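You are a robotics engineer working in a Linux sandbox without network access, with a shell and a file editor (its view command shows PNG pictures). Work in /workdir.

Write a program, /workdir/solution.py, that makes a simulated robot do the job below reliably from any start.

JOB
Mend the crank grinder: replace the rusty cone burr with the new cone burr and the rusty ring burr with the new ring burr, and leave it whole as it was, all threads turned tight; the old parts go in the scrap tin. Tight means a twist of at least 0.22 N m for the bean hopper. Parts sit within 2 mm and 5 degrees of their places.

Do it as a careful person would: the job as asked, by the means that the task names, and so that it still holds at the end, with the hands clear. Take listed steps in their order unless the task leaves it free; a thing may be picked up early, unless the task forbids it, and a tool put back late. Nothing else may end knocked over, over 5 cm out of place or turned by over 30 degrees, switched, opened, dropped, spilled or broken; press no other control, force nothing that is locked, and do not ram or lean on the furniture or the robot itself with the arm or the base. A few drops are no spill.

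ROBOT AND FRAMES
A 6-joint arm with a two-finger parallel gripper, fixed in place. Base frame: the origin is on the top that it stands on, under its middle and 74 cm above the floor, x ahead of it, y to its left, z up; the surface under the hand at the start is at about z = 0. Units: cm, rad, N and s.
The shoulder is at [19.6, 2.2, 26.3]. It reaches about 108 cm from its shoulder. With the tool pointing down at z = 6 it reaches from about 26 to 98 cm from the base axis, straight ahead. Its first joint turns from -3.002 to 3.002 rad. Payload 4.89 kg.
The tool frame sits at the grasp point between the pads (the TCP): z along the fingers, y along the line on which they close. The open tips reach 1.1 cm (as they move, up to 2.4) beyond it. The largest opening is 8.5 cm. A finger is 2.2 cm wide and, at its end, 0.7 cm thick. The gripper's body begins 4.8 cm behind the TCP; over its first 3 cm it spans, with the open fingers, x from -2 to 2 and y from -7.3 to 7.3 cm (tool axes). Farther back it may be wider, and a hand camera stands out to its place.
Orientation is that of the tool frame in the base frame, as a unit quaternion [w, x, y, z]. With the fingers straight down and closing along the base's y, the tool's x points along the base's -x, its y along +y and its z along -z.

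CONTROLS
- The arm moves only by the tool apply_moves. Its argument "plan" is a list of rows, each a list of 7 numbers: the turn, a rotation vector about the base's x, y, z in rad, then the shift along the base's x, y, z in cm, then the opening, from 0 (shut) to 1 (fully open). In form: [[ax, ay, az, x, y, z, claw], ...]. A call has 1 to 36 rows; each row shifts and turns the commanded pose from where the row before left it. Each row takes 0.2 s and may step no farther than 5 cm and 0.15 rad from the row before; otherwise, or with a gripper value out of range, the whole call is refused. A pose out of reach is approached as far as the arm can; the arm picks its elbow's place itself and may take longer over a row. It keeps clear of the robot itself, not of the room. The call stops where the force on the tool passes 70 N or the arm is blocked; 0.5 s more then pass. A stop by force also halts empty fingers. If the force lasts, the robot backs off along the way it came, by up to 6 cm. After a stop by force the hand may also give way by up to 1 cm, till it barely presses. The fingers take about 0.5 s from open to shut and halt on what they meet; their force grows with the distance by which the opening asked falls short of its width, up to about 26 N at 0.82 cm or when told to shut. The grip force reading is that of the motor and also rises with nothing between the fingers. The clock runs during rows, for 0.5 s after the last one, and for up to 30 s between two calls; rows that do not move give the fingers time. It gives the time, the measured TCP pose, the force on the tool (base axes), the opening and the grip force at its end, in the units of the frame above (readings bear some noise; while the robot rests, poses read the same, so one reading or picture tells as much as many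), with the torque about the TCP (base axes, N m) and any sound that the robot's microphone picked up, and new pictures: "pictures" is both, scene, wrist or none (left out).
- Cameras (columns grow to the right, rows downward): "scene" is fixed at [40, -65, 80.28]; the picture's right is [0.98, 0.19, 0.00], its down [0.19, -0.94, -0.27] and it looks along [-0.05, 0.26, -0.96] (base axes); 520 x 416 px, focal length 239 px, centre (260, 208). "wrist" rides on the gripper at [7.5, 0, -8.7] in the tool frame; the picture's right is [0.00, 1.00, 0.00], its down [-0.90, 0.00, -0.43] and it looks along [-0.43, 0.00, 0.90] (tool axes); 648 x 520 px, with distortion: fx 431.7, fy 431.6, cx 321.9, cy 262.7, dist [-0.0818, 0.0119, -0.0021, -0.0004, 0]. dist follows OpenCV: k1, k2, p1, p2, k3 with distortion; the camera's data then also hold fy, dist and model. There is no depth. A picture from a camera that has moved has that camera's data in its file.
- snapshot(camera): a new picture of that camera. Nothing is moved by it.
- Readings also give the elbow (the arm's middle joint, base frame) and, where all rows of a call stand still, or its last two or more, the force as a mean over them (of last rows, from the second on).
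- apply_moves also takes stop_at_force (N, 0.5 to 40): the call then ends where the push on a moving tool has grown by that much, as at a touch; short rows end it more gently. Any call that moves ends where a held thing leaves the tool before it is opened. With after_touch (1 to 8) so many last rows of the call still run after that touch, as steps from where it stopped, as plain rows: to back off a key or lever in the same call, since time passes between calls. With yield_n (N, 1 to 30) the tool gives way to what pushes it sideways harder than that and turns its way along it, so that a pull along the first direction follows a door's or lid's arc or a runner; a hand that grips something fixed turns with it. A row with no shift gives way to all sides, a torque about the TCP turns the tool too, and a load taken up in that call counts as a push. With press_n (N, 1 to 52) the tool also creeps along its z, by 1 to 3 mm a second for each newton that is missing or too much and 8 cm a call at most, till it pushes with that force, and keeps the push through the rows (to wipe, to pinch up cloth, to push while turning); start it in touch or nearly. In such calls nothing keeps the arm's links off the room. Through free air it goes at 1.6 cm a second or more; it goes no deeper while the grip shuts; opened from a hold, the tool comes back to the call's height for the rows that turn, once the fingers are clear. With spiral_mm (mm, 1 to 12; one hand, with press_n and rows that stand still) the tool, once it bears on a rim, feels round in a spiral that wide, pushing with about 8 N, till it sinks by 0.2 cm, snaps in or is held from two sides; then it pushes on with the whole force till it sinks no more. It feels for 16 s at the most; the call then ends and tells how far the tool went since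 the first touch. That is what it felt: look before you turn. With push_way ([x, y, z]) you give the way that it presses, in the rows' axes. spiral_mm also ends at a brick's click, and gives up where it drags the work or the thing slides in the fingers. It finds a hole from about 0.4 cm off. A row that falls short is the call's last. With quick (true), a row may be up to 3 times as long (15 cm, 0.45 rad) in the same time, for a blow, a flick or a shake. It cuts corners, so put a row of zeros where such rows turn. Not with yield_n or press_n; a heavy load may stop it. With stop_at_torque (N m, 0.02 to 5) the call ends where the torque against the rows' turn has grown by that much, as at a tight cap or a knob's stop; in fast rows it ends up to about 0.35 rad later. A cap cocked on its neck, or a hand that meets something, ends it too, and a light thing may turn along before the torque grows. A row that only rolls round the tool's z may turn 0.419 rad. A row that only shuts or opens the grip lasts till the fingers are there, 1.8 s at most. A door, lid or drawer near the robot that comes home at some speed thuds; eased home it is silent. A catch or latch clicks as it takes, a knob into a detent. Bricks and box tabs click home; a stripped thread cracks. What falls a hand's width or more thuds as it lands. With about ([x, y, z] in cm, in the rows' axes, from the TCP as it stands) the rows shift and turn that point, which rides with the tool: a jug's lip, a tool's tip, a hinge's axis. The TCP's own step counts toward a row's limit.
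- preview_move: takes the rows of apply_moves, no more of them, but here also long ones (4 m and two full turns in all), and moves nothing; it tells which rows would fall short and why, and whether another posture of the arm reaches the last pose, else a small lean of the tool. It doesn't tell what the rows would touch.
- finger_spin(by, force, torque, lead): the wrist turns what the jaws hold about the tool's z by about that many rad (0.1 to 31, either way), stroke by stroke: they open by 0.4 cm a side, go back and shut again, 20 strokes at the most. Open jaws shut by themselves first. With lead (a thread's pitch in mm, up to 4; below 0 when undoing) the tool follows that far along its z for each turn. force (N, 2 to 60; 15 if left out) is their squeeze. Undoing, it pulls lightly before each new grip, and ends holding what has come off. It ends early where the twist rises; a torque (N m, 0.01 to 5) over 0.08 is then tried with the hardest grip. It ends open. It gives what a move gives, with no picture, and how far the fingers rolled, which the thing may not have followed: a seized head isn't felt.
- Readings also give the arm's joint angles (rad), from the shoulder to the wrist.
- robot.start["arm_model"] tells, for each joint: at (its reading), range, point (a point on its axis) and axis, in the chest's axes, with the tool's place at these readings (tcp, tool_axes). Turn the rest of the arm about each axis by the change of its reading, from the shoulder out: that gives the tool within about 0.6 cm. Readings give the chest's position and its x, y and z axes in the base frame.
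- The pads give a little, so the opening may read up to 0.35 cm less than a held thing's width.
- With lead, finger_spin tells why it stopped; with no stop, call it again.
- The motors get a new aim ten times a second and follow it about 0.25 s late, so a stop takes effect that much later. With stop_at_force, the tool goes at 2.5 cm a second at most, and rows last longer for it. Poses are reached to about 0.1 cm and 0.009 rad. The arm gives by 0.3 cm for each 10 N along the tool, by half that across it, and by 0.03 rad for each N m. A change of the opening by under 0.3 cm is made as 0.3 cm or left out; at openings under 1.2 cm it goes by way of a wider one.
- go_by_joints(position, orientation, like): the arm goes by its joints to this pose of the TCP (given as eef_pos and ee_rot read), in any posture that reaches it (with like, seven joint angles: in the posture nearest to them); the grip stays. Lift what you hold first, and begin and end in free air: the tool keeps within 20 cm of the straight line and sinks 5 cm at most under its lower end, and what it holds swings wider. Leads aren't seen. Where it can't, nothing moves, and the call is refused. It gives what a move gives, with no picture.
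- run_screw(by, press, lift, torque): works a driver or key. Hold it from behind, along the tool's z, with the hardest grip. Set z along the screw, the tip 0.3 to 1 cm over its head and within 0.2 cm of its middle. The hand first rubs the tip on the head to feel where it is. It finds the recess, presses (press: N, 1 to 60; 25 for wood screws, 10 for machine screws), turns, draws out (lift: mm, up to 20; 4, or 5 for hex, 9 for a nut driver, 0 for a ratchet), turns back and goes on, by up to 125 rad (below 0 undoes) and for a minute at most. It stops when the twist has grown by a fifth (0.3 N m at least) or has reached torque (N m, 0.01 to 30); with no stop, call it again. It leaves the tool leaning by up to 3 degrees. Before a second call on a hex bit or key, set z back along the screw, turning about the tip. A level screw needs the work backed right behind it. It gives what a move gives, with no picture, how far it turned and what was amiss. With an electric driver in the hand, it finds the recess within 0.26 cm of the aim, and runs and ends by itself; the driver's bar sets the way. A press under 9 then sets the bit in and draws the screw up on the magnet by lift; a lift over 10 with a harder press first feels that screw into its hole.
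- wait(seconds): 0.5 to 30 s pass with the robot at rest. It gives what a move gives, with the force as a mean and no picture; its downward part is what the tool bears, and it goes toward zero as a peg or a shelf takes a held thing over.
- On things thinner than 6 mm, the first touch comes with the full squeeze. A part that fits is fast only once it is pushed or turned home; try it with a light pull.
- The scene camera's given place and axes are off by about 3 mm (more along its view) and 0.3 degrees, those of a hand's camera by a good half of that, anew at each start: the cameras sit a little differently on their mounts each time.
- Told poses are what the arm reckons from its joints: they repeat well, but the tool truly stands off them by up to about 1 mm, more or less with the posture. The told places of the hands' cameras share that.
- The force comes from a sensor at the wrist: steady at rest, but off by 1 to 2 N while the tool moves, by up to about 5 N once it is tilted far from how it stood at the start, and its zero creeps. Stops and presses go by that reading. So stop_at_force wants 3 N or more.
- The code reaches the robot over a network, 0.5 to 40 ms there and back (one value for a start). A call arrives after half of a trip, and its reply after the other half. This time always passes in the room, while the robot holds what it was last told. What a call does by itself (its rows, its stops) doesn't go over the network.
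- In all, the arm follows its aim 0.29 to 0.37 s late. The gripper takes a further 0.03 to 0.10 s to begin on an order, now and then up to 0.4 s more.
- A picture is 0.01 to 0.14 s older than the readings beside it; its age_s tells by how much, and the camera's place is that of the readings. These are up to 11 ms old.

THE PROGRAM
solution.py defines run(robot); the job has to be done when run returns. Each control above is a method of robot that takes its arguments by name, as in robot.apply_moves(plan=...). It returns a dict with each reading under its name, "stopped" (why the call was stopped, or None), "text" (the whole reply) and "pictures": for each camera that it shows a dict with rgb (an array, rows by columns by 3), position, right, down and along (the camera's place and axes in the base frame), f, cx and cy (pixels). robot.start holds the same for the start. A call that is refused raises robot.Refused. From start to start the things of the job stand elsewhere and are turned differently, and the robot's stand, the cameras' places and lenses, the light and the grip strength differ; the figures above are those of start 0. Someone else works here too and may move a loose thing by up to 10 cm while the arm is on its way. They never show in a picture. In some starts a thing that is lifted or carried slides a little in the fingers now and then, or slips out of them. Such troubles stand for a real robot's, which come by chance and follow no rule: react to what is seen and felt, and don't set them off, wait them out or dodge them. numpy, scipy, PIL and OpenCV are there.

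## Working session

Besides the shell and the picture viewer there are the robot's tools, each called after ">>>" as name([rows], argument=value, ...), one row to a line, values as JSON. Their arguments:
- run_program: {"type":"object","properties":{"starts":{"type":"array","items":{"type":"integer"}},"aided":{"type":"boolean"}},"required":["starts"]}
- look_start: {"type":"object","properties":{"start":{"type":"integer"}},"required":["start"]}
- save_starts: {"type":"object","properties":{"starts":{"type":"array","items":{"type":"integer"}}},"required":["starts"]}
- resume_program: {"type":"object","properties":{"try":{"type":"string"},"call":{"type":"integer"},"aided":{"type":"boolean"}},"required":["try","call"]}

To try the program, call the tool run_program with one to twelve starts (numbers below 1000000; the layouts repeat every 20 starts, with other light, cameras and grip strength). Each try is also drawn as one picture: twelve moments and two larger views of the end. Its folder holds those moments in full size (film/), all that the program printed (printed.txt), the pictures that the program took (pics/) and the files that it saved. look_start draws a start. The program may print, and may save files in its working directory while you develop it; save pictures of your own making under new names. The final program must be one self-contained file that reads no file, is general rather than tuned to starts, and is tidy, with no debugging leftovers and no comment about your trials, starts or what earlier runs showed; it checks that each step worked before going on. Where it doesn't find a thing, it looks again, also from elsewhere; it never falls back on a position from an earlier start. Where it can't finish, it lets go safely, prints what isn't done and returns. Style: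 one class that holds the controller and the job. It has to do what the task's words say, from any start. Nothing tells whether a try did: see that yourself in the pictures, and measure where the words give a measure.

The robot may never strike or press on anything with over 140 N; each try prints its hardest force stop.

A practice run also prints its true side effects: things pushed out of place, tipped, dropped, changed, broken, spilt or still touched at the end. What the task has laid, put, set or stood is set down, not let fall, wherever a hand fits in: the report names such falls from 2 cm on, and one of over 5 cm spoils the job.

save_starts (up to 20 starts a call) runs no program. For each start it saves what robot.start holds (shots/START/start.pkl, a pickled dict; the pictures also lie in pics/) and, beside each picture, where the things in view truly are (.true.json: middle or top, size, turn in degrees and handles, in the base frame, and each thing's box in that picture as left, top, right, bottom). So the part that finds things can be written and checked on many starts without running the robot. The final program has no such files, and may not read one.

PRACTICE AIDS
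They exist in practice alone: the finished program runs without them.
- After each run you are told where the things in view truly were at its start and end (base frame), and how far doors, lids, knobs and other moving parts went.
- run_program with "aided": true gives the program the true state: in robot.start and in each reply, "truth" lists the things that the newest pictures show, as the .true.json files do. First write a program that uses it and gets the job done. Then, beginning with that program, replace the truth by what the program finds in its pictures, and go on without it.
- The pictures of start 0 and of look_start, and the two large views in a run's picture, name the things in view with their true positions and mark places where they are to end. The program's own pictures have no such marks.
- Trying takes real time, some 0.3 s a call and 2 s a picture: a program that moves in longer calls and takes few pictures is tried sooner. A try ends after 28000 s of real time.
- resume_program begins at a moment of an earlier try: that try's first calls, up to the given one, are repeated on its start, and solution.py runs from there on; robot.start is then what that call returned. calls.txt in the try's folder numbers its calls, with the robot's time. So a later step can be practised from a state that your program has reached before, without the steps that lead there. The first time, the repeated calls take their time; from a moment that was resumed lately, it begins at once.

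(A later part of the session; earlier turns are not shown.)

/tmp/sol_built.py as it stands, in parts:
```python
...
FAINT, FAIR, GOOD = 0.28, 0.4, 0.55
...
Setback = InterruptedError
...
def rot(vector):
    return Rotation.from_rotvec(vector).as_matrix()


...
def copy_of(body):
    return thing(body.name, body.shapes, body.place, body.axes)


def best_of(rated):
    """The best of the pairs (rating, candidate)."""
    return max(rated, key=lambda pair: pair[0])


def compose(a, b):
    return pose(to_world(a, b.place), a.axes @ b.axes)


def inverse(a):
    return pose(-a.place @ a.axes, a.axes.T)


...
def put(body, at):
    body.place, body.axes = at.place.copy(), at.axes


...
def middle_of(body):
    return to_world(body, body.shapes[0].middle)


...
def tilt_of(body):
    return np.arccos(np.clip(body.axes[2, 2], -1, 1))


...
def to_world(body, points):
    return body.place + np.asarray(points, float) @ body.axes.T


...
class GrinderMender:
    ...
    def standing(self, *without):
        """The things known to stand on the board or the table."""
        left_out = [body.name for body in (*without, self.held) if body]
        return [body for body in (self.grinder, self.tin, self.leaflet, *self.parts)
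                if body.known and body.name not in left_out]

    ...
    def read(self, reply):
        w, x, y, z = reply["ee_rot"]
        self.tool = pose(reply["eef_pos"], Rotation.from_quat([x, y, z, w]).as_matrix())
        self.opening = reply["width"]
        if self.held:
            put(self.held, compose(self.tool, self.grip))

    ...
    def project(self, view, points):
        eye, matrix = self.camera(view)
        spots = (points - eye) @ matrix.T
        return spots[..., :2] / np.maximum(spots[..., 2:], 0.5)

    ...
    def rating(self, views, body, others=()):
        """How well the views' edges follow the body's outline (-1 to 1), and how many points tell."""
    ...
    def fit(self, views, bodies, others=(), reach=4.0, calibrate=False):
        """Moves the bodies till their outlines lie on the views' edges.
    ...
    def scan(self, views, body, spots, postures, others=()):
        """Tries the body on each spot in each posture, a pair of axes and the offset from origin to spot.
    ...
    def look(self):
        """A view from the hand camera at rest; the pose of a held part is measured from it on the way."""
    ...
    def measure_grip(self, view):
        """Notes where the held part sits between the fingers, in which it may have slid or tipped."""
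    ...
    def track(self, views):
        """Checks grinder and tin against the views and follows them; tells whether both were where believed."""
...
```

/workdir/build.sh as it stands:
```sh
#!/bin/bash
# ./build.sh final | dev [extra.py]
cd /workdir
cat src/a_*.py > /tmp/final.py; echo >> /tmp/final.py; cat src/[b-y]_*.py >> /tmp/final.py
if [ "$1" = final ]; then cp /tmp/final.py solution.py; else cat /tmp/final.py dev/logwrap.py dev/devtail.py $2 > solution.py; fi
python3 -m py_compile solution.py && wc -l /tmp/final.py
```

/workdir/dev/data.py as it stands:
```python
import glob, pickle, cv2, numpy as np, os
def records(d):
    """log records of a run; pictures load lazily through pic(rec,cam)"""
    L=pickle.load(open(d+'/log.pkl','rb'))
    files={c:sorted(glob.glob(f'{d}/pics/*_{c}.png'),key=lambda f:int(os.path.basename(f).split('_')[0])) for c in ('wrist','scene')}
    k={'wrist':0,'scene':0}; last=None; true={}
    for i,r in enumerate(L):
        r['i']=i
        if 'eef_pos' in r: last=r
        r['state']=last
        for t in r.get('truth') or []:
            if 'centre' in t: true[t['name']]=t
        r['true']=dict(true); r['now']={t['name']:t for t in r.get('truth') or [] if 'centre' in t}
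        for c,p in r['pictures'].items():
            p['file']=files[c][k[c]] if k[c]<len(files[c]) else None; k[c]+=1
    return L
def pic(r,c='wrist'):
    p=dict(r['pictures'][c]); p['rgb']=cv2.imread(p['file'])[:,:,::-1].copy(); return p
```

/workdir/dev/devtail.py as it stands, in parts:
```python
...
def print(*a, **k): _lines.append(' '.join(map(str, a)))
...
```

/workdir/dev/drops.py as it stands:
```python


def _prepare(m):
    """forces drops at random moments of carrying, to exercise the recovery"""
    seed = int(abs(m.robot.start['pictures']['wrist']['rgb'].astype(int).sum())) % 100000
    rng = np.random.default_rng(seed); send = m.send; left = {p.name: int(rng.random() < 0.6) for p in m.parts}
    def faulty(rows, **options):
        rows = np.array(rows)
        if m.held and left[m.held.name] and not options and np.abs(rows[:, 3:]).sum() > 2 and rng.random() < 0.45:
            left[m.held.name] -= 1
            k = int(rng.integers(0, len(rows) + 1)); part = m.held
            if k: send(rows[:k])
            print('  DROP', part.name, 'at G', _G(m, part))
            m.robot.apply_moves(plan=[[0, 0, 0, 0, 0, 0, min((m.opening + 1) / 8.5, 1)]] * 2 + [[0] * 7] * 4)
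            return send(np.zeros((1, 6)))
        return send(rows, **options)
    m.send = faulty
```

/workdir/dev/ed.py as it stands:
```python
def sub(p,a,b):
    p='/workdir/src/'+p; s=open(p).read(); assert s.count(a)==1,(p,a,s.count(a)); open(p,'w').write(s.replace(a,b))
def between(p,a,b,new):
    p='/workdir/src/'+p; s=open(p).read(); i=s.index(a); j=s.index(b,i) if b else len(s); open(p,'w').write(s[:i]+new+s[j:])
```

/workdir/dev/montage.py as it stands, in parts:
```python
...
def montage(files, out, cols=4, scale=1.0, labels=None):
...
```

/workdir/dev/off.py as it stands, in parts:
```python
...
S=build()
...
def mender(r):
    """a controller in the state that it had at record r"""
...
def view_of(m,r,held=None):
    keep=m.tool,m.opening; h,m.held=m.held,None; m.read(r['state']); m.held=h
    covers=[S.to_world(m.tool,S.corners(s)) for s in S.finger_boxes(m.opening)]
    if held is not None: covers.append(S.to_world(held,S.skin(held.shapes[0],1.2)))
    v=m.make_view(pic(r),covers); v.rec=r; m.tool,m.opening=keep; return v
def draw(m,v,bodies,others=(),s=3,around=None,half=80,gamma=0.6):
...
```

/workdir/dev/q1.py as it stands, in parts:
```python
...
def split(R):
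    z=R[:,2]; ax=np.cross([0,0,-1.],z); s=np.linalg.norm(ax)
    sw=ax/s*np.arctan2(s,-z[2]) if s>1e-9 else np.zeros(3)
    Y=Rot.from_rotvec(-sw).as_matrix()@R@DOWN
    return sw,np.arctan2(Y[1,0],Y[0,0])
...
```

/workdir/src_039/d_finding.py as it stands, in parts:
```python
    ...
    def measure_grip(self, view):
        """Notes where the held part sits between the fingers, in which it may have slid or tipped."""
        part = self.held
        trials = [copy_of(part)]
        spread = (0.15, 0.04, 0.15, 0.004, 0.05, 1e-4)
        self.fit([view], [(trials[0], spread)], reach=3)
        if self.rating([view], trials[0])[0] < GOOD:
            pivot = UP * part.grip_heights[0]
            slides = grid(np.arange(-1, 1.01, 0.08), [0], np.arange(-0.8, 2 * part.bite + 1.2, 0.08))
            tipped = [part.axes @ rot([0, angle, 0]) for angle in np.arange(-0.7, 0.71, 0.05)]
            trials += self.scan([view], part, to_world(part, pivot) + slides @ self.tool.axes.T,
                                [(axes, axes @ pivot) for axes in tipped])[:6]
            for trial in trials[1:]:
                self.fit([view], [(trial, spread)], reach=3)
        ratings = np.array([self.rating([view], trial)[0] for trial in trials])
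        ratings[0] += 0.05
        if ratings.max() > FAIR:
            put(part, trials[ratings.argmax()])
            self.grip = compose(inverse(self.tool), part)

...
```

```bash
cd /workdir; cat > dev/grips.py <<'E'
"""replays measure_grip on all logged looks with a held part"""
from off import *
import sys
rows=[]
for d in sorted(sum([glob.glob(f'runs/{p}_start*') for p in sys.argv[1].split(',')],[])):
    L=records(d)
    for r in L:
        b=r.get('belief')
        if not b or not b['held'] or 'wrist' not in r['pictures'] or b['held'] not in r['now']: continue
        m=mender(r); h=m.held; m.read(r['state']); t=r['now'][h.name]
        v=view_of(m,r); e0=S.middle_of(h)-t['centre']; t0=np.degrees(S.tilt_of(h))
        tr=S.copy_of(h); m.fit([v],[(tr,(0.15,0.04,0.15,0.004,0.05,1e-4))],reach=3); r0=m.rating([v],tr)[0]
        m.measure_grip(v); e1=S.middle_of(h)-t['centre']; r1=m.rating([v],h)[0]
        rows.append((np.linalg.norm(e0),np.linalg.norm(e1)))
        if np.linalg.norm(e0)>0.3 or np.linalg.norm(e1)>0.25 or r0<0.45:
            print(d[5:],r['i'],h.name,'before %.2f after %.2f | r0 %.2f r1 %.2f | tilt %.0f %.0f true %s'%(*rows[-1],r0,r1,t0,np.degrees(S.tilt_of(h)),t.get('tilt')),flush=True)
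rows=np.array(rows); print(len(rows),np.percentile(rows[:,1],[50,90,99]))
E
./py dev/grips.py 032,033,037,039
```

```text
032_start20 41 bean hopper before 0.22 after 0.02 | r0 0.41 r1 0.68 | tilt 0 1 true 1
032_start23 109 rusty cone burr before 0.13 after 0.66 | r0 0.52 r1 0.58 | tilt 0 5 true 0
032_start23 143 new cone burr before 0.14 after 0.81 | r0 0.53 r1 0.59 | tilt 0 7 true 0
032_start25 109 rusty cone burr before 0.07 after 0.79 | r0 0.53 r1 0.60 | tilt 0 7 true 0
032_start27 142 new cone burr before 0.10 after 0.77 | r0 0.52 r1 0.58 | tilt 0 7 true 0
032_start29 42 bean hopper before 0.38 after 0.08 | r0 0.50 r1 0.65 | tilt 0 3 true 1
032_start29 114 rusty cone burr before 0.09 after 0.55 | r0 0.54 r1 0.60 | tilt 0 6 true 0
032_start32 41 bean hopper before 2.27 after 0.13 | r0 0.31 r1 0.73 | tilt 0 0 true 0
032_start32 185 new cone burr before 0.64 after 0.66 | r0 0.58 r1 0.58 | tilt 0 1 true 6
032_start32 284 bean hopper before 0.75 after 0.09 | r0 0.33 r1 0.66 | tilt 0 0 true 0
032_start8 41 bean hopper before 0.36 after 0.10 | r0 0.53 r1 0.63 | tilt 0 0 true 1
033_start40 337 new cone burr before 0.10 after 0.55 | r0 0.46 r1 0.61 | tilt 0 6 true 0
033_start40 342 new cone burr before 0.54 after 0.55 | r0 0.52 r1 0.52 | tilt 0 0 true 6
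033_start40 368 new cone burr before 0.08 after 0.46 | r0 0.50 r1 0.58 | tilt 0 5 true 0
033_start41 204 new cone burr before 0.04 after 0.47 | r0 0.51 r1 0.62 | tilt 0 5 true 0
033_start44 212 bean hopper before 1.50 after 0.05 | r0 0.01 r1 0.62 | tilt 90 89 true 89
033_start47 73 bean hopper before 0.40 after 0.14 | r0 0.48 r1 0.78 | tilt 0 0 true 1
033_start47 205 rusty cone burr before 0.37 after 0.13 | r0 0.38 r1 0.68 | tilt 0 1 true 0
033_start51 42 bean hopper before 0.49 after 0.11 | r0 0.29 r1 0.75 | tilt 0 0 true 1
033_start51 120 rusty ring burr before 0.45 after 0.03 | r0 0.80 r1 0.80 | tilt 0 1 true 0
033_start51 222 new cone burr before 0.04 after 0.50 | r0 0.45 r1 0.56 | tilt 0 6 true 0
033_start51 258 new ring burr before 0.37 after 0.09 | r0 0.50 r1 0.82 | tilt 0 1 true 0
033_start51 299 bean hopper before 0.43 after 0.21 | r0 0.43 r1 0.69 | tilt 0 2 true 0
033_start51 303 bean hopper before 0.54 after 0.06 | r0 0.39 r1 0.68 | tilt 0 0 true 0
033_start57 206 new cone burr before 0.03 after 0.67 | r0 0.54 r1 0.61 | tilt 0 6 true 0
033_start59 207 new cone burr before 0.09 after 1.03 | r0 0.52 r1 0.64 | tilt 0 8 true 0
033_start59 342 bean hopper before 0.41 after 0.08 | r0 0.32 r1 0.57 | tilt 0 0 true 180
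033_start59 347 bean hopper before 0.59 after 0.09 | r0 0.52 r1 0.63 | tilt 0 9 true 172
033_start59 382 bean hopper before 0.13 after 0.21 | r0 0.40 r1 0.40 | tilt 0 1 true 180
033_start59 441 bean hopper before 0.07 after 0.04 | r0 0.41 r1 0.41 | tilt 0 0 true 180
033_start59 497 bean hopper before 0.10 after 0.30 | r0 0.46 r1 0.53 | tilt 0 3 true 179
033_start59 526 bean hopper before 0.07 after 0.09 | r0 0.43 r1 0.43 | tilt 0 1 true 180
033_start59 642 bean hopper before 0.16 after 0.30 | r0 0.39 r1 0.39 | tilt 0 1 true 180
037_start44 275 bean hopper before 0.73 after 0.08 | r0 0.32 r1 0.59 | tilt 0 0 true 1
037_start54 42 bean hopper before 0.27 after 0.20 | r0 0.39 r1 0.60 | tilt 0 2 true 1
037_start62 109 rusty cone burr before 0.38 after 0.70 | r0 0.38 r1 0.58 | tilt 0 7 true 0
037_start62 114 rusty cone burr before 0.73 after 0.66 | r0 0.48 r1 0.48 | tilt 0 1 true 7
037_start63 41 bean hopper before 0.18 after 0.13 | r0 0.42 r1 0.76 | tilt 0 0 true 1
037_start64 41 bean hopper before 0.24 after 0.27 | r0 0.46 r1 0.46 | tilt 0 0 true 2
037_start65 41 bean hopper before 0.13 after 0.08 | r0 0.40 r1 0.52 | tilt 0 1 true 2
037_start65 142 new cone burr before 0.27 after 0.08 | r0 0.38 r1 0.58 | tilt 0 1 true 0
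037_start66 41 bean hopper before 0.28 after 0.10 | r0 0.41 r1 0.52 | tilt 0 3 true 1
037_start66 192 new ring burr before 0.05 after 0.18 | r0 0.41 r1 0.57 | tilt 0 7 true 8
037_start66 223 new ring burr before 0.40 after 0.12 | r0 0.45 r1 0.75 | tilt 0 0 true 0
039_start68 140 rusty cone burr before 0.07 after 0.66 | r0 0.52 r1 0.59 | tilt 0 6 true 0
039_start68 145 rusty cone burr before 0.67 after 0.65 | r0 0.60 r1 0.60 | tilt 0 0 true 6
039_start69 42 bean hopper before 0.22 after 0.22 | r0 0.41 r1 0.53 | tilt 0 3 true 2
039_start69 303 new cone burr before 0.06 after 0.89 | r0 0.46 r1 0.55 | tilt 0 7 true 0
039_start69 308 new cone burr before 0.88 after 0.68 | r0 0.59 r1 0.59 | tilt 0 1 true 7
039_start70 41 bean hopper before 0.34 after 0.31 | r0 0.54 r1 0.54 | tilt 0 1 true 1
039_start70 139 rusty cone burr before 0.11 after 0.69 | r0 0.45 r1 0.56 | tilt 0 6 true 0
039_start70 144 rusty cone burr before 0.68 after 0.58 | r0 0.52 r1 0.59 | tilt 0 1 true 6
039_start72 573 new cone burr before 0.05 after 0.73 | r0 0.52 r1 0.60 | tilt 0 7 true 0
039_start72 612 new cone burr before 0.49 after 0.04 | r0 0.11 r1 0.71 | tilt 100 99 true 99
039_start72 644 new cone burr before 0.44 after 0.07 | r0 0.09 r1 0.75 | tilt 100 98 true 98
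254 [0.1  0.26 0.8 ]
```

```bash
cd /workdir; cat > /tmp/t6.py <<'E'
from off import *
ims=[]
for d,k in (('039_start72',573),('033_start59',207),('037_start62',109)):
    r=records('runs/'+d)[k]; m=mender(r); h=m.held; m.read(r['state']); v=view_of(m,r)
    tr=S.copy_of(h); m.fit([v],[(tr,(0.15,0.04,0.15,0.004,0.05,1e-4))],reach=3)
    c=S.middle_of(h)
    ims.append(draw(m,v,[],s=3,around=c,half=65))
    ims.append(draw(m,v,[tr],s=3,around=c,half=65))
    m.measure_grip(v); im=draw(m,v,[h],s=3,around=c,half=65); ims.append(im)
    p=m.project(v,c); cc=np.int32(np.clip(p,65,v.size-65)); fr=v.free[cc[1]-65:cc[1]+65,cc[0]-65:cc[0]+65]
    ims.append(np.uint8(im*(0.4+0.6*cv2.resize(fr,None,fx=3,fy=3,interpolation=0))[...,None]))
montage(ims,'view/a.png',4,1)
E
./py /tmp/t6.py
```

```text
(no output)
```

View /workdir/view/a.png

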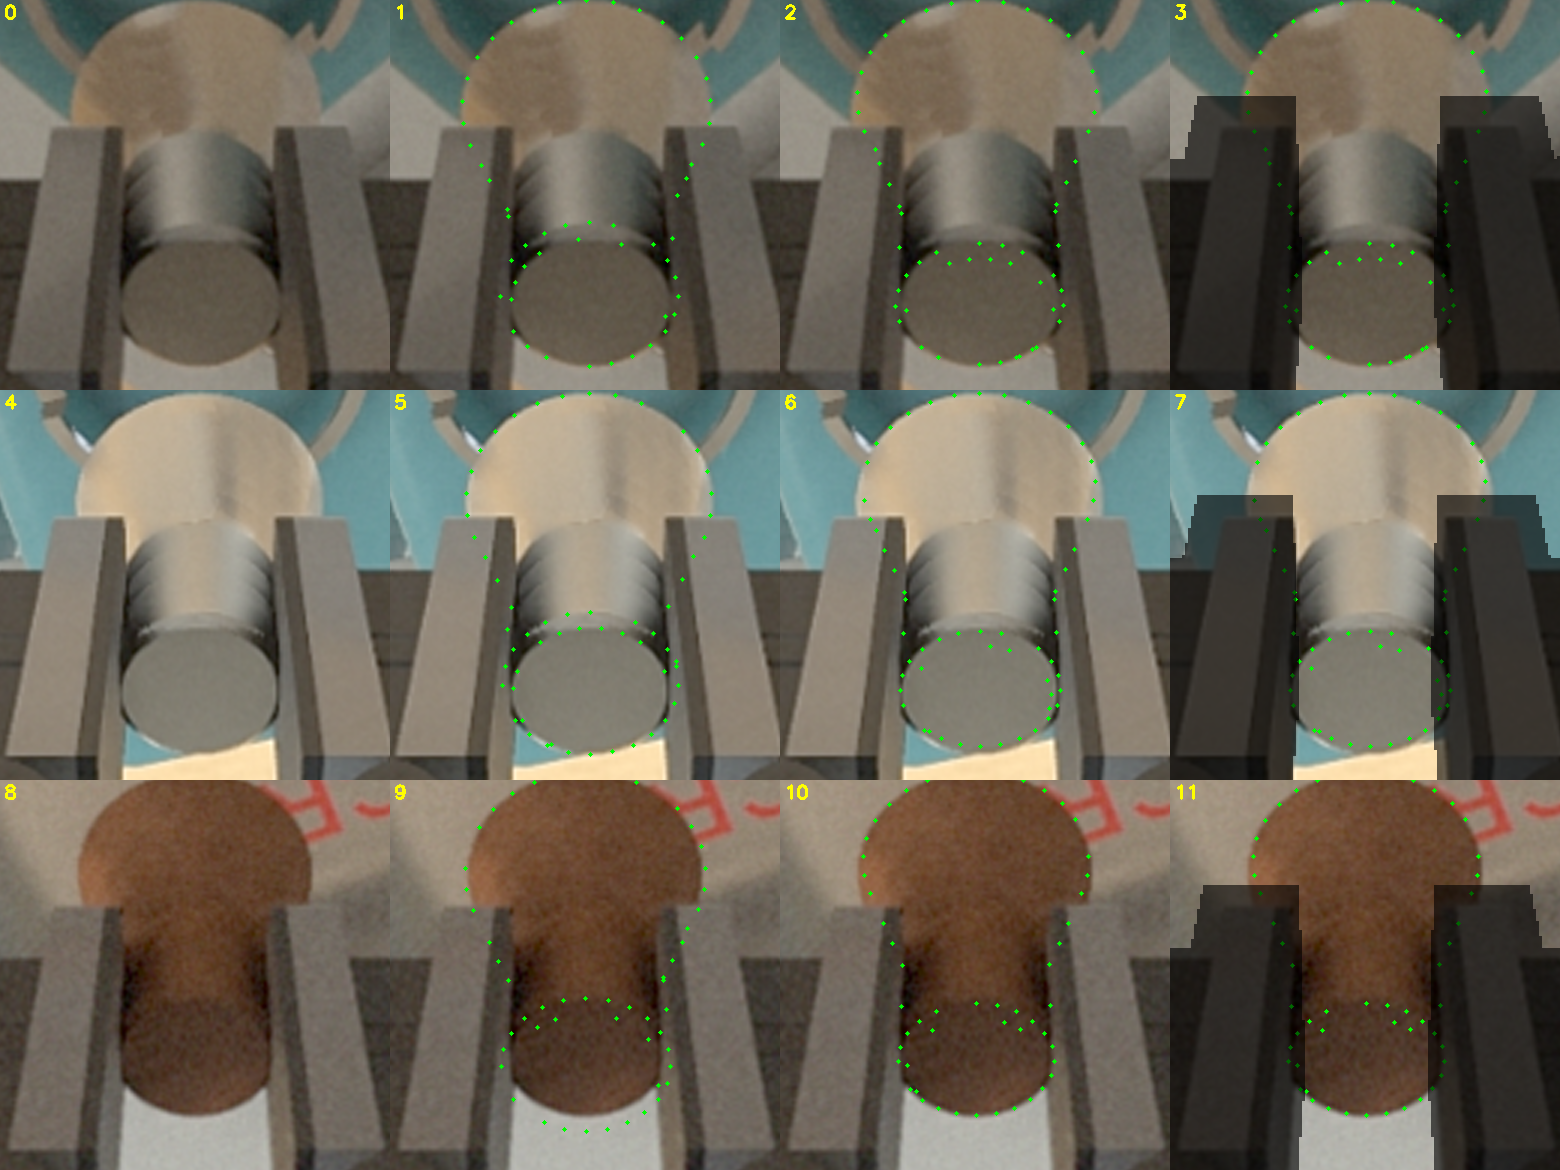

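```bash
cd /workdir; ./py - <<'E'
from ed import *
between('d_finding.py','''            tipped = [part.axes @ rot([0, angle, 0])''','''            self.grip = compose(inverse(self.tool), part)''','''            for angles in ([0], np.arange(-0.7, 0.71, 0.05)):
                tipped = [part.axes @ rot([0, angle, 0]) for angle in angles]
                trials += self.scan([view], part, to_world(part, pivot) + slides @ self.tool.axes.T,
                                    [(axes, axes @ pivot) for axes in tipped])[:5]
            for trial in trials[1:]:
                self.fit([view], [(trial, spread)], reach=3)
        rated = []
        for trial in trials:
            slide = np.linalg.norm(middle_of(trial) - middle_of(part))
            tip = np.linalg.norm(trial.axes[:, 2] - part.axes[:, 2])
            rated.append((self.rating([view], trial)[0] - min(0.2 * slide, 0.08) - min(tip, 0.1), trial))
        rating, found = best_of(rated)
        if rating > FAIR - 0.06:
            put(part, found)
''')
E
sed -n 12,40p src/d_finding.py; ./py dev/grips.py 032,033,037,039
```

```text
    def measure_grip(self, view):
        """Notes where the held part sits between the fingers, in which it may have slid or tipped."""
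        part = self.held
        trials = [copy_of(part)]
        spread = (0.15, 0.04, 0.15, 0.004, 0.05, 1e-4)
        self.fit([view], [(trials[0], spread)], reach=3)
        if self.rating([view], trials[0])[0] < GOOD:
            pivot = UP * part.grip_heights[0]
            slides = grid(np.arange(-1, 1.01, 0.08), [0], np.arange(-0.8, 2 * part.bite + 1.2, 0.08))
            for angles in ([0], np.arange(-0.7, 0.71, 0.05)):
                tipped = [part.axes @ rot([0, angle, 0]) for angle in angles]
                trials += self.scan([view], part, to_world(part, pivot) + slides @ self.tool.axes.T,
                                    [(axes, axes @ pivot) for axes in tipped])[:5]
            for trial in trials[1:]:
                self.fit([view], [(trial, spread)], reach=3)
        rated = []
        for trial in trials:
            slide = np.linalg.norm(middle_of(trial) - middle_of(part))
            tip = np.linalg.norm(trial.axes[:, 2] - part.axes[:, 2])
            rated.append((self.rating([view], trial)[0] - min(0.2 * slide, 0.08) - min(tip, 0.1), trial))
        rating, found = best_of(rated)
        if rating > FAIR - 0.06:
            put(part, found)
            self.grip = compose(inverse(self.tool), part)

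    def look_at(self, point, length, count):
        """Views of a point from about that far, from count different sides."""
        if not self.held:
            self.set_opening(FULL_OPENING)
032_start20 41 bean hopper before 0.22 after 0.02 | r0 0.41 r1 0.68 | tilt 0 1 true 1
032_start29 42 bean hopper before 0.38 after 0.08 | r0 0.50 r1 0.64 | tilt 0 3 true 1
032_start32 41 bean hopper before 2.27 after 0.13 | r0 0.31 r1 0.73 | tilt 0 0 true 0
032_start32 185 new cone burr before 0.64 after 0.66 | r0 0.58 r1 0.58 | tilt 0 1 true 6
032_start32 284 bean hopper before 0.75 after 0.09 | r0 0.33 r1 0.66 | tilt 0 0 true 0
032_start8 41 bean hopper before 0.36 after 0.10 | r0 0.53 r1 0.63 | tilt 0 0 true 1
033_start40 342 new cone burr before 0.54 after 0.48 | r0 0.52 r1 0.54 | tilt 0 0 true 6
033_start44 212 bean hopper before 1.50 after 0.05 | r0 0.01 r1 0.62 | tilt 90 89 true 89
033_start47 73 bean hopper before 0.40 after 0.14 | r0 0.48 r1 0.78 | tilt 0 0 true 1
033_start47 205 rusty cone burr before 0.37 after 0.13 | r0 0.38 r1 0.66 | tilt 0 0 true 0
033_start51 42 bean hopper before 0.49 after 0.11 | r0 0.29 r1 0.75 | tilt 0 0 true 1
033_start51 120 rusty ring burr before 0.45 after 0.03 | r0 0.80 r1 0.80 | tilt 0 1 true 0
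033_start51 222 new cone burr before 0.04 after 0.05 | r0 0.45 r1 0.45 | tilt 0 1 true 0
033_start51 258 new ring burr before 0.37 after 0.09 | r0 0.50 r1 0.82 | tilt 0 1 true 0
033_start51 299 bean hopper before 0.43 after 0.02 | r0 0.43 r1 0.66 | tilt 0 0 true 0
033_start51 303 bean hopper before 0.54 after 0.06 | r0 0.39 r1 0.68 | tilt 0 0 true 0
033_start59 342 bean hopper before 0.41 after 0.08 | r0 0.32 r1 0.57 | tilt 0 0 true 180
033_start59 347 bean hopper before 0.59 after 0.53 | r0 0.52 r1 0.52 | tilt 0 0 true 172
033_start59 382 bean hopper before 0.13 after 0.08 | r0 0.40 r1 0.60 | tilt 0 0 true 180
033_start59 413 bean hopper before 0.14 after 0.45 | r0 0.46 r1 0.53 | tilt 0 0 true 180
033_start59 441 bean hopper before 0.07 after 0.42 | r0 0.41 r1 0.55 | tilt 0 1 true 180
033_start59 526 bean hopper before 0.07 after 0.10 | r0 0.43 r1 0.50 | tilt 0 0 true 180
033_start59 642 bean hopper before 0.16 after 0.11 | r0 0.39 r1 0.52 | tilt 0 0 true 180
037_start44 275 bean hopper before 0.73 after 0.08 | r0 0.32 r1 0.59 | tilt 0 0 true 1
037_start54 42 bean hopper before 0.27 after 0.20 | r0 0.39 r1 0.60 | tilt 0 2 true 1
037_start62 109 rusty cone burr before 0.38 after 0.30 | r0 0.38 r1 0.55 | tilt 0 2 true 0
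037_start62 114 rusty cone burr before 0.73 after 0.67 | r0 0.48 r1 0.49 | tilt 0 1 true 7
037_start63 41 bean hopper before 0.18 after 0.13 | r0 0.42 r1 0.76 | tilt 0 0 true 1
037_start64 41 bean hopper before 0.24 after 0.27 | r0 0.46 r1 0.46 | tilt 0 0 true 2
037_start65 41 bean hopper before 0.13 after 0.08 | r0 0.40 r1 0.52 | tilt 0 1 true 2
037_start65 142 new cone burr before 0.27 after 0.08 | r0 0.38 r1 0.58 | tilt 0 1 true 0
037_start66 41 bean hopper before 0.28 after 0.32 | r0 0.41 r1 0.41 | tilt 0 0 true 1
037_start66 192 new ring burr before 0.05 after 0.16 | r0 0.41 r1 0.57 | tilt 0 7 true 8
037_start66 223 new ring burr before 0.40 after 0.12 | r0 0.45 r1 0.75 | tilt 0 0 true 0
039_start68 145 rusty cone burr before 0.67 after 0.65 | r0 0.60 r1 0.60 | tilt 0 0 true 6
039_start69 42 bean hopper before 0.22 after 0.36 | r0 0.41 r1 0.47 | tilt 0 1 true 2
039_start69 308 new cone burr before 0.88 after 0.68 | r0 0.59 r1 0.59 | tilt 0 1 true 7
039_start70 41 bean hopper before 0.34 after 0.31 | r0 0.54 r1 0.54 | tilt 0 1 true 1
039_start70 144 rusty cone burr before 0.68 after 0.58 | r0 0.52 r1 0.59 | tilt 0 1 true 6
039_start72 612 new cone burr before 0.49 after 0.04 | r0 0.11 r1 0.71 | tilt 100 99 true 99
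039_start72 644 new cone burr before 0.44 after 0.07 | r0 0.09 r1 0.75 | tilt 100 98 true 98
254 [0.1  0.17 0.66]
```

```bash
cd /workdir; cat > /tmp/t7.py <<'E'
from off import *
L=records('runs/040_start72'); ims=[]
print(sorted(glob.glob('runs/040_start72/pics/*png'))[:6])
for r in L[7:30]:
    if 'wrist' in r['pictures'] and 'pick_up' in r['tag']:
        m=mender(r); v=view_of(m,r); p=m.new_cone
        print(r['i'],r['pictures']['wrist']['file'],m.rating([v],p,m.standing()),m.rating([v],m.grinder,m.standing(m.grinder)),m.rating([v],m.tin,m.standing(m.tin)))
        ims.append(draw(m,v,[p,m.grinder,m.tin],m.standing(),s=1))
montage(ims,'view/a.png',2,1)
E
./py /tmp/t7.py
```

```text
['runs/040_start72/pics/666_wrist.png', 'runs/040_start72/pics/669_wrist.png', 'runs/040_start72/pics/672_wrist.png', 'runs/040_start72/pics/677_wrist.png', 'runs/040_start72/pics/683_wrist.png', 'runs/040_start72/pics/686_wrist.png']
11 runs/040_start72/pics/677_wrist.png (np.float64(0.2643753344831726), 47) (np.float64(0.41392834837127696), 18) (0.0, 0)
25 runs/040_start72/pics/692_wrist.png (np.float64(0.3450400369656849), 49) (np.float64(0.4617277998042977), 18) (0.0, 0)
```

View /workdir/view/a.png

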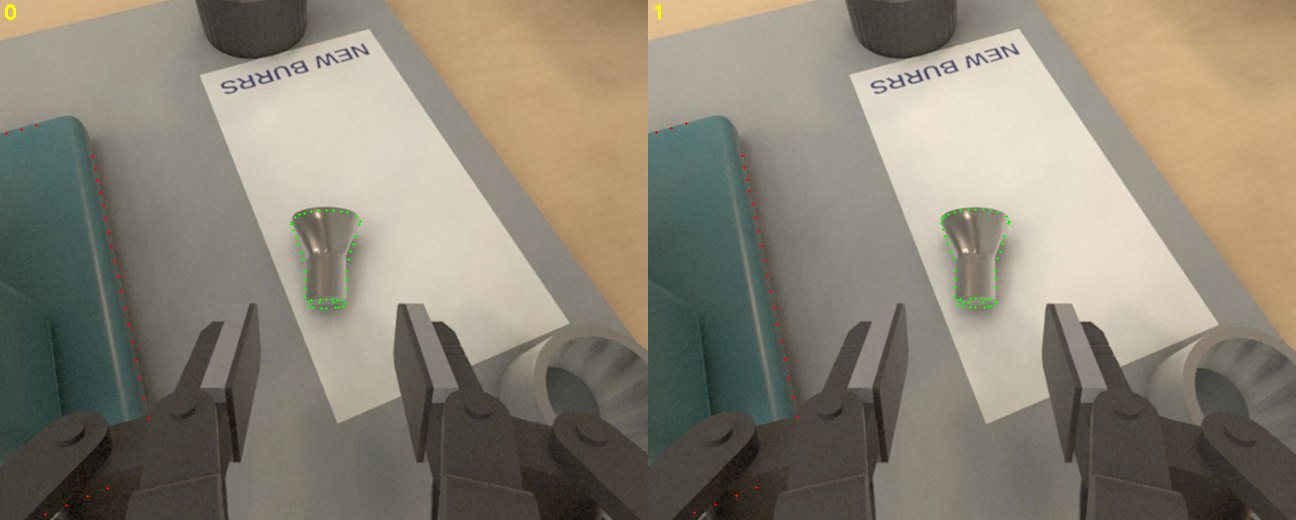

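```bash
cd /workdir; ./py - <<'E'
from ed import *
between('e_job.py','''        view, before = self.look(), part.place''','''        goal.place += part.place''','''        view, before, seen = self.look(), part.place, copy_of(part)
        stayed = self.track([view])
        for body, views in ((seen, [view]), (part, [*part.views, view])):
            self.fit(views, [(body, (0.1, 0.1, 0.1, 1e-3, 1e-3, 1e-4))], self.standing(), reach=3)
        if not stayed or self.rating([view], seen, self.standing())[0] < FAINT:
            raise Setback("something has been moved")
''')
E
sed -i 's/rng.random() < 0.45/rng.random() < 0.4/' dev/drops.py; ./build.sh dev dev/drops.py
```

```text
1289 /tmp/final.py
```

>>> run_program(starts=[75,76,77,78,79,80,81,82,83,84], aided=true)

```text
start 75: the program ran to its end; ended at 739 s after 354 calls; force stops 0; side effects: none; picture: runs/041_start75/film.png
truly, at the start (base frame, cm): new cone burr middle [40.2, -47.0, 2.8], turned 73.0 degrees; new ring burr middle [37.0, -40.8, 2.6], turned 152.0 degrees; bean hopper middle [29.5, -56.0, 17.8], turned -90.0 degrees; rusty cone burr middle [29.5, -56.0, 15.3], turned -90.0 degrees; rusty ring burr middle [29.5, -56.0, 15.1], turned -90.0 degrees; scrap tin top [26.5, -73.5, 1.5], turned -90.0 degrees
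truly, at the end (base frame, cm): new cone burr middle [29.4, -55.9, 15.3], turned 92.0 degrees; new ring burr middle [29.4, -55.8, 15.1], turned 91.0 degrees; bean hopper middle [29.4, -55.9, 17.7], turned -53.0 degrees; rusty cone burr middle [30.4, -73.6, 3.2], turned -96.0 degrees; rusty ring burr middle [24.5, -74.4, 3.0], turned -102.0 degrees; scrap tin top [26.5, -73.5, 1.5], turned -90.0 degrees; grinder crank middle [35.1, -63.1, 8.1], turned to -0.0 degrees (shut 0.0, open 360.0); crank grinder middle [30.9, -55.9, 8.3], turned -91.0 degrees; scrap tin middle [26.5, -73.5, 2.2], turned -90.0 degrees; grinder repair board middle [30.5, -56.0, 0.6], turned -90.0 degrees; grinder leaflet middle [58.7, -87.0, 13.3], turned -89.0 degrees
truly, parts that move: grinder crank turns from 0 (shut) to 360 (open) degrees: 0 at the start, 0 to 0 on the way, -0 at the end
The grinder is mended. OK 0.0/3 0.1/2 0.1/38 real 824 cpu 65 | setbacks 3

start 76: the program ran to its end; ended at 736 s after 350 calls; force stops 0; side effects: none; picture: runs/041_start76/film.png
truly, at the start (base frame, cm): new cone burr middle [33.2, -36.4, 2.8], turned -101.0 degrees; new ring burr middle [13.6, -37.0, 2.6], turned 135.0 degrees; bean hopper middle [24.5, -56.0, 17.8], turned -90.0 degrees; rusty cone burr middle [24.5, -56.0, 15.3], turned -90.0 degrees; rusty ring burr middle [24.5, -56.0, 15.1], turned -90.0 degrees; scrap tin top [21.5, -73.5, 1.5], turned -90.0 degrees
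truly, at the end (base frame, cm): bean hopper middle [24.4, -55.9, 17.7], turned -41.0 degrees; rusty cone burr middle [25.5, -73.5, 3.2], turned -46.0 degrees; rusty ring burr middle [19.5, -72.5, 3.0], turned -99.0 degrees; scrap tin top [21.5, -73.5, 1.5], turned -90.0 degrees; grinder crank middle [30.2, -63.1, 8.1], turned to 0.0 degrees (shut 0.0, open 360.0); crank grinder middle [25.9, -55.9, 8.3], turned -90.0 degrees; scrap tin middle [21.5, -73.5, 2.2], turned -90.0 degrees; grinder repair board middle [25.5, -56.0, 0.6], turned -90.0 degrees; grinder leaflet middle [53.6, -90.8, 13.3], turned -89.0 degrees
truly, parts that move: grinder crank turns from 0 (shut) to 360 (open) degrees: 0 at the start, 0 to 0 on the way, 0 at the end
The grinder is mended. OK 0.0/1 0.1/2 0.1/49 real 822 cpu 53 | setbacks 3

start 77: the program ran to its end; ended at 871 s after 409 calls; force stops 0; side effects: none; picture: runs/041_start77/film.png
truly, at the start (base frame, cm): new cone burr middle [48.4, -66.5, 2.8], turned 136.0 degrees; new ring burr middle [34.7, -70.4, 2.6], turned -27.0 degrees; bean hopper middle [31.5, -52.0, 17.8], turned 135.0 degrees; rusty ring burr middle [31.5, -52.0, 15.1], turned 135.0 degrees; scrap tin top [21.2, -37.5, 1.5], turned 135.0 degrees; vacuum pump knob middle [-17.0, -83.4, 33.7], slid to -0.0 (shut 0.0, open 3.0); vacuum jar lid middle [-17.2, -83.1, 27.1], turned to 0.0 degrees (shut 0.0, open 100.0); vacuum release key middle [-20.8, -85.2, 27.7], slid to -0.0 (shut 0.0, open 0.3); vacuum storage jar middle [-16.5, -83.9, 21.1], turned -135.0 degrees; grinder leaflet middle [-12.3, -49.1, 13.3], turned 135.0 degrees
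truly, at the end (base frame, cm): new ring burr middle [31.5, -51.9, 15.1], turned -46.0 degrees; bean hopper middle [31.5, -51.9, 17.8], turned -1.0 degrees; rusty cone burr middle [19.1, -40.9, 3.2], turned 67.0 degrees; rusty ring burr middle [21.9, -35.3, 3.0], turned 124.0 degrees; scrap tin top [21.2, -37.5, 1.5], turned 135.0 degrees; grinder crank middle [22.4, -51.0, 8.1], turned to 0.0 degrees (shut 0.0, open 360.0); crank grinder middle [30.4, -52.9, 8.3], turned 135.0 degrees; scrap tin middle [21.2, -37.5, 2.2], turned 135.0 degrees; grinder repair board middle [30.8, -52.7, 0.6], turned 135.0 degrees; grinder leaflet middle [-12.3, -49.1, 13.3], turned 135.0 degrees
truly, parts that move: vacuum pump knob slides from 0 (shut) to 30 (open) mm: -0 at the start, -0 to -0 on the way, -0 at the end; vacuum jar lid turns from 0 (shut) to 100 (open) degrees: 0 at the start, 0 to 0 on the way, 0 at the end; vacuum release key slides from 0 (shut) to 3 (open) mm: -0 at the start, -0 to -0 on the way, -0 at the end; grinder crank turns from 0 (shut) to 360 (open) degrees: 0 at the start, 0 to 0 on the way, 0 at the end
The grinder is mended. OK 0.1/-2 0.1/-1 0.1/224 real 927 cpu 76 | setbacks 5

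start 78: the program ran to its end; ended at 798 s after 356 calls; force stops 0; side effects: none; picture: runs/041_start78/film.png
truly, at the start (base frame, cm): new cone burr middle [40.3, -75.8, 2.8], turned 5.0 degrees; new ring burr middle [41.0, -46.0, 2.6], turned -109.0 degrees; bean hopper middle [31.5, -52.0, 17.8], turned 135.0 degrees; rusty cone burr middle [31.5, -52.0, 15.3], turned 135.0 degrees; rusty ring burr middle [31.5, -52.0, 15.1], turned 135.0 degrees; scrap tin top [21.2, -37.5, 1.5], turned 135.0 degrees; crank grinder middle [30.4, -53.0, 8.3], turned 135.0 degrees; grinder crank middle [22.3, -51.0, 8.1], turned to 0.0 degrees (shut 0.0, open 360.0)
truly, at the end (base frame, cm): new ring burr middle [31.5, -51.8, 15.1], turned -46.0 degrees; bean hopper middle [31.5, -51.8, 17.8], turned -7.0 degrees; rusty cone burr middle [17.7, -39.5, 3.2], turned 67.0 degrees; rusty ring burr middle [22.6, -36.0, 3.0], turned 113.0 degrees; scrap tin top [21.2, -37.5, 1.5], turned 135.0 degrees; grinder crank middle [22.4, -50.9, 8.1], turned to 0.0 degrees (shut 0.0, open 360.0); crank grinder middle [30.5, -52.9, 8.3], turned 135.0 degrees; scrap tin middle [21.2, -37.5, 2.2], turned 135.0 degrees; grinder repair board middle [30.8, -52.7, 0.6], turned 135.0 degrees; grinder leaflet middle [-14.3, -47.8, 13.3], turned 133.0 degrees
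truly, parts that move: grinder crank turns from 0 (shut) to 360 (open) degrees: 0 at the start, 0 to 0 on the way, 0 at the end
The grinder is mended. OK 0.1/-2 0.1/-1 0.1/218 real 892 cpu 46 | setbacks 4

start 79: the program ran to its end; ended at 675 s after 322 calls; force stops 0; side effects: none; picture: runs/041_start79/film.png
truly, at the start (base frame, cm): new cone burr middle [17.2, -33.4, 2.8], turned 90.0 degrees; new ring burr middle [19.1, -42.5, 2.6], turned 79.0 degrees; bean hopper middle [29.5, -46.0, 17.8], turned -90.0 degrees; rusty cone burr middle [29.5, -46.0, 15.3], turned -90.0 degrees; rusty ring burr middle [29.5, -46.0, 15.1], turned -90.0 degrees; scrap tin top [26.5, -63.5, 1.5], turned -90.0 degrees; crank grinder middle [31.0, -46.0, 8.3], turned -90.0 degrees
truly, at the end (base frame, cm): bean hopper middle [29.6, -46.2, 17.7], turned -98.0 degrees; rusty cone burr middle [30.6, -65.5, 3.2], turned -75.0 degrees; rusty ring burr middle [24.6, -63.5, 3.0], turned -90.0 degrees; scrap tin top [26.5, -63.5, 1.5], turned -90.0 degrees; grinder crank middle [35.6, -53.2, 8.1], turned to 0.0 degrees (shut 0.0, open 360.0); scrap tin middle [26.5, -63.5, 2.2], turned -90.0 degrees; crank grinder middle [31.1, -46.2, 8.3], turned -88.0 degrees; grinder repair board middle [30.5, -46.0, 0.6], turned -90.0 degrees; grinder leaflet middle [58.6, -77.3, 13.3], turned -90.0 degrees
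truly, parts that move: grinder crank turns from 0 (shut) to 360 (open) degrees: 0 at the start, 0 to 0 on the way, 0 at the end
The grinder is mended. OK 0.1/-2 0.1/-2 0.1/350 real 796 cpu 47 | setbacks 2

start 80: the program ran to its end; ended at 979 s after 497 calls; force stops 0; side effects: none; picture: runs/041_start80/film.png
truly, at the start (base frame, cm): new cone burr middle [46.0, -25.3, 2.8], turned 102.0 degrees; new ring burr middle [38.3, -0.6, 2.6], turned -154.0 degrees; bean hopper middle [53.4, -18.7, 17.8], turned -45.0 degrees; rusty ring burr middle [53.4, -18.7, 15.1], turned -45.0 degrees; scrap tin top [63.6, -33.2, 1.5], turned -45.0 degrees; crank grinder middle [54.4, -17.7, 8.3], turned -45.0 degrees; grinder crank middle [62.5, -19.7, 8.1], turned to 0.0 degrees (shut 0.0, open 360.0)
truly, at the end (base frame, cm): bean hopper middle [53.3, -18.7, 17.7], turned -142.0 degrees; rusty cone burr middle [67.2, -31.2, 3.2], turned -7.0 degrees; rusty ring burr middle [62.3, -34.7, 3.0], turned -52.0 degrees; scrap tin top [63.6, -33.2, 1.5], turned -45.0 degrees; grinder crank middle [62.4, -19.7, 8.1], turned to 0.0 degrees (shut 0.0, open 360.0); scrap tin middle [63.6, -33.2, 2.2], turned -45.0 degrees; crank grinder middle [54.3, -17.7, 8.3], turned -46.0 degrees; grinder repair board middle [54.1, -18.0, 0.6], turned -45.0 degrees; grinder leaflet middle [98.9, -22.5, 13.3], turned -44.0 degrees
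truly, parts that move: grinder crank turns from 0 (shut) to 360 (open) degrees: 0 at the start, 0 to 0 on the way, 0 at the end
The grinder is mended. OK 0.1/-2 0.1/-1 0.1/264 real 1071 cpu 85 | setbacks 3

start 81: the program ran to its end; ended at 649 s after 292 calls; force stops 0; side effects: none; picture: runs/041_start81/film.png
truly, at the start (base frame, cm): new cone burr middle [71.6, -17.4, 2.8], turned 154.0 degrees; new ring burr middle [85.4, -29.4, 1.6], turned -4.0 degrees; bean hopper middle [59.0, -24.5, 17.8], turned -180.0 degrees; scrap tin top [41.5, -21.5, 1.5], turned -180.0 degrees; grinder leaflet middle [26.1, -53.8, 13.3], turned -180.0 degrees; grinder crank middle [51.9, -30.3, 8.1], turned to 0.0 degrees (shut 0.0, open 360.0)
truly, at the end (base frame, cm): bean hopper middle [58.8, -24.7, 17.7], turned -128.0 degrees; rusty cone burr middle [41.4, -24.5, 3.2], turned 173.0 degrees; rusty ring burr middle [41.4, -18.5, 3.0], turned 127.0 degrees; scrap tin top [41.5, -21.5, 1.5], turned 180.0 degrees; grinder crank middle [51.2, -29.9, 8.1], turned to -0.0 degrees (shut 0.0, open 360.0); crank grinder middle [58.6, -26.2, 8.3], turned 176.0 degrees; scrap tin middle [41.5, -21.5, 2.2], turned 180.0 degrees; grinder repair board middle [59.0, -25.5, 0.6], turned 180.0 degrees; grinder leaflet middle [26.1, -53.8, 13.3], turned -180.0 degrees
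truly, parts that move: grinder crank turns from 0 (shut) to 360 (open) degrees: 0 at the start, 0 to 0 on the way, -0 at the end
The grinder is mended. OK 0.1/-2 0.1/1 0.1/56 real 777 cpu 38 | setbacks 2

start 82: the program ran to its end; ended at 845 s after 414 calls; force stops 0; side effects: cone burr worn was dropped, not set down; picture: runs/041_start82/film.png
truly, at the start (base frame, cm): new cone burr middle [24.4, -43.3, 2.8], turned 45.0 degrees; new ring burr middle [40.7, -39.9, 2.6], turned 111.0 degrees; bean hopper middle [29.5, -56.0, 17.8], turned -90.0 degrees; rusty cone burr middle [29.5, -56.0, 15.3], turned -90.0 degrees; rusty ring burr middle [29.5, -56.0, 15.1], turned -90.0 degrees; scrap tin top [26.5, -73.5, 1.5], turned -90.0 degrees; crank grinder middle [31.0, -56.0, 8.3], turned -90.0 degrees; grinder crank middle [35.3, -63.1, 8.1], turned to 0.0 degrees (shut 0.0, open 360.0)
truly, at the end (base frame, cm): new cone burr middle [29.4, -55.9, 15.3], turned 32.0 degrees; new ring burr middle [29.4, -56.0, 15.1], turned 91.0 degrees; bean hopper middle [29.4, -55.9, 17.7], turned -78.0 degrees; rusty cone burr middle [30.5, -74.5, 3.2], turned -60.0 degrees; rusty ring burr middle [24.4, -73.5, 3.0], turned -98.0 degrees; scrap tin top [26.5, -73.5, 1.5], turned -90.0 degrees; grinder crank middle [35.1, -63.1, 8.1], turned to 0.0 degrees (shut 0.0, open 360.0); crank grinder middle [30.9, -55.9, 8.3], turned -90.0 degrees; scrap tin middle [26.5, -73.5, 2.2], turned -90.0 degrees; grinder repair board middle [30.5, -56.0, 0.6], turned -90.0 degrees; grinder leaflet middle [58.5, -89.0, 13.3], turned -90.0 degrees
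truly, parts that move: grinder crank turns from 0 (shut) to 360 (open) degrees: 0 at the start, 0 to 0 on the way, 0 at the end
The grinder is mended. OK 0.0/2 0.1/1 0.1/12 real 911 cpu 54 | setbacks 4

start 83: the program ran to its end; ended at 654 s after 288 calls; force stops 0; side effects: none; picture: runs/041_start83/film.png
truly, at the start (base frame, cm): new cone burr middle [35.5, -33.7, 2.8], turned 176.0 degrees; new ring burr middle [18.7, -39.7, 2.6], turned -26.0 degrees; bean hopper middle [29.5, -56.0, 17.8], turned -90.0 degrees; rusty cone burr middle [29.5, -56.0, 15.3], turned -90.0 degrees; rusty ring burr middle [29.5, -56.0, 15.1], turned -90.0 degrees; scrap tin top [26.5, -73.5, 1.5], turned -90.0 degrees
truly, at the end (base frame, cm): new ring burr middle [29.5, -55.6, 15.1], turned -91.0 degrees; bean hopper middle [29.5, -55.7, 17.7], turned -71.0 degrees; rusty cone burr middle [30.6, -73.5, 3.2], turned -75.0 degrees; rusty ring burr middle [24.5, -73.5, 3.0], turned -98.0 degrees; scrap tin top [26.5, -73.5, 1.5], turned -90.0 degrees; grinder crank middle [35.0, -63.0, 8.1], turned to 0.0 degrees (shut 0.0, open 360.0); crank grinder middle [31.0, -55.7, 8.3], turned -93.0 degrees; scrap tin middle [26.5, -73.5, 2.2], turned -90.0 degrees; grinder repair board middle [30.5, -56.0, 0.6], turned -90.0 degrees; grinder leaflet middle [58.4, -91.7, 13.3], turned -89.0 degrees
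truly, parts that move: grinder crank turns from 0 (shut) to 360 (open) degrees: 0 at the start, 0 to 0 on the way, 0 at the end
The grinder is mended. OK 0.1/2 0.0/2 0.1/22 real 745 cpu 36 | setbacks 1

start 84: the program ran to its end; ended at 822 s after 388 calls; force stops 0; side effects: none; picture: runs/041_start84/film.png
truly, at the start (base frame, cm): new cone burr middle [48.5, -23.1, 2.8], turned -85.0 degrees; new ring burr middle [56.9, -2.7, 2.6], turned 167.0 degrees; bean hopper middle [60.5, -18.8, 17.8], turned -45.0 degrees; scrap tin top [70.7, -33.2, 1.5], turned -45.0 degrees
truly, at the end (base frame, cm): bean hopper middle [60.2, -18.7, 17.8], turned -2.0 degrees; rusty cone burr middle [73.5, -30.4, 3.2], turned -90.0 degrees; rusty ring burr middle [68.6, -35.4, 3.0], turned -23.0 degrees; scrap tin top [70.7, -33.3, 1.5], turned -45.0 degrees; grinder crank middle [69.3, -19.8, 8.1], turned to 0.0 degrees (shut 0.0, open 360.0); crank grinder middle [61.3, -17.7, 8.3], turned -46.0 degrees; scrap tin middle [70.7, -33.3, 2.2], turned -45.0 degrees; grinder repair board middle [61.2, -18.0, 0.6], turned -45.0 degrees; grinder leaflet middle [103.2, -20.0, 13.3], turned -46.0 degrees
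truly, parts that move: grinder crank turns from 0 (shut) to 360 (open) degrees: 0 at the start, 0 to 0 on the way, 0 at the end
The grinder is mended. OK 0.0/-3 0.0/1 0.0/44 real 894 cpu 63 | setbacks 5
```

```bash
cd /workdir; cp -r src src_041; for d in runs/041_start*; do echo "== $d"; grep "DROP\|Trying\|MOVED.*False\|False 0\." $d/trace.txt | cut -c1-130 | tail -n +1; done
```

```text
== runs/041_start75
Trying again to put the rusty ring burr in the tin: it slipped out of the fingers.
Trying again to put the rusty cone burr in the tin: it slipped out of the fingers.
  DROP new cone burr at G [-9.  10.7  5.4]
Trying again to fit the new cone burr: it slipped out of the fingers.
== runs/041_start76
  DROP rusty ring burr at G [-0.1 -0.  17. ]
Trying again to put the rusty ring burr in the tin: it slipped out of the fingers.
Trying again to put the rusty ring burr in the tin: stopped in row 3: the held thing left the tool; the commanded pose is now the 
  DROP rusty cone burr at G [-0.  -0.  15.4]
  DROP new ring burr at G [-10.8  -6.5  21. ]
Trying again to fit the new ring burr: it slipped out of the fingers.
== runs/041_start77
  DROP bean hopper at G [-5.  -3.  26.1]
Trying again to take the hopper off: it slipped out of the fingers.
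  DROP rusty ring burr at G [ 0. -0. 17.]
Trying again to put the rusty ring burr in the tin: it slipped out of the fingers.
Trying again to put the rusty ring burr in the tin: stopped in row 3: the held thing left the tool; the commanded pose is now the 
  DROP new cone burr at G [-22.2  -1.7  21.2]
Trying again to fit the new cone burr: it slipped out of the fingers.
  DROP new ring burr at G [-15.4  10.8   6.5]
Trying again to fit the new ring burr: it slipped out of the fingers.
== runs/041_start78
  DROP bean hopper at G [-0.  -0.1 22.7]
Trying again to take the hopper off: it slipped out of the fingers.
  DROP rusty ring burr at G [ 0. -0. 15.]
Trying again to fit the new cone burr: it slipped out of the fingers.
Trying again to fit the new ring burr: it slipped out of the fingers.
Trying again to screw the hopper on tight: the bean hopper has shifted in the fingers.
== runs/041_start79
  DROP bean hopper at G [-18.    0.5  26.1]
Trying again to take the hopper off: it slipped out of the fingers.
Trying again to screw the hopper on tight: something has been moved.
== runs/041_start80
  DROP new cone burr at G [-0.7 -9.8  6.8]
Trying again to fit the new cone burr: it slipped out of the fingers.
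Trying again to fit the new cone burr: it slipped out of the fingers.
  DROP bean hopper at G [-2.5 -2.1 23.5]
Trying again to screw the hopper on tight: it slipped out of the fingers.
== runs/041_start81
  DROP bean hopper at G [-16.   12.5  10. ]
Trying again to screw the hopper on tight: it slipped out of the fingers.
Trying again to screw the hopper on tight: the bean hopper has shifted in the fingers.
== runs/041_start82
  DROP rusty cone burr at G [18.6  1.  19.4]
Trying again to put the rusty cone burr in the tin: it slipped out of the fingers.
  DROP new cone burr at G [-12.7  -5.    5.5]
Trying again to fit the new cone burr: it slipped out of the fingers.
  DROP bean hopper at G [-19.9 -11.5   8.4]
Trying again to screw the hopper on tight: the bean hopper has shifted in the fingers.
Trying again to screw the hopper on tight: it slipped out of the fingers.
== runs/041_start83
  DROP rusty cone burr at G [-0.1 -0.  17.9]
Trying again to put the rusty cone burr in the tin: it slipped out of the fingers.
  DROP new cone burr at G [-22.3   6.    2.8]
== runs/041_start84
  DROP rusty ring burr at G [-0.1 -0.1 21.9]
Trying again to put the rusty ring burr in the tin: it slipped out of the fingers.
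  DROP rusty cone burr at G [-0.1 -0.  16.6]
Trying again to put the rusty cone burr in the tin: the rusty cone burr has shifted in the fingers.
  DROP new cone burr at G [ -5.5 -11.5   5.4]
Trying again to fit the new cone burr: it slipped out of the fingers.
Trying again to fit the new ring burr: something has been moved.
  [250 t507 c5.0] inspect:new ring False 0.02 G[-13.9   8.8   2.6] z 1.05 err [ 0.12 -6.91 -0.05] tilt 0/0 yaw 163.0
  DROP new ring burr at G [-18.8  13.6   6.5]
Trying again to fit the new ring burr: it slipped out of the fingers.
```

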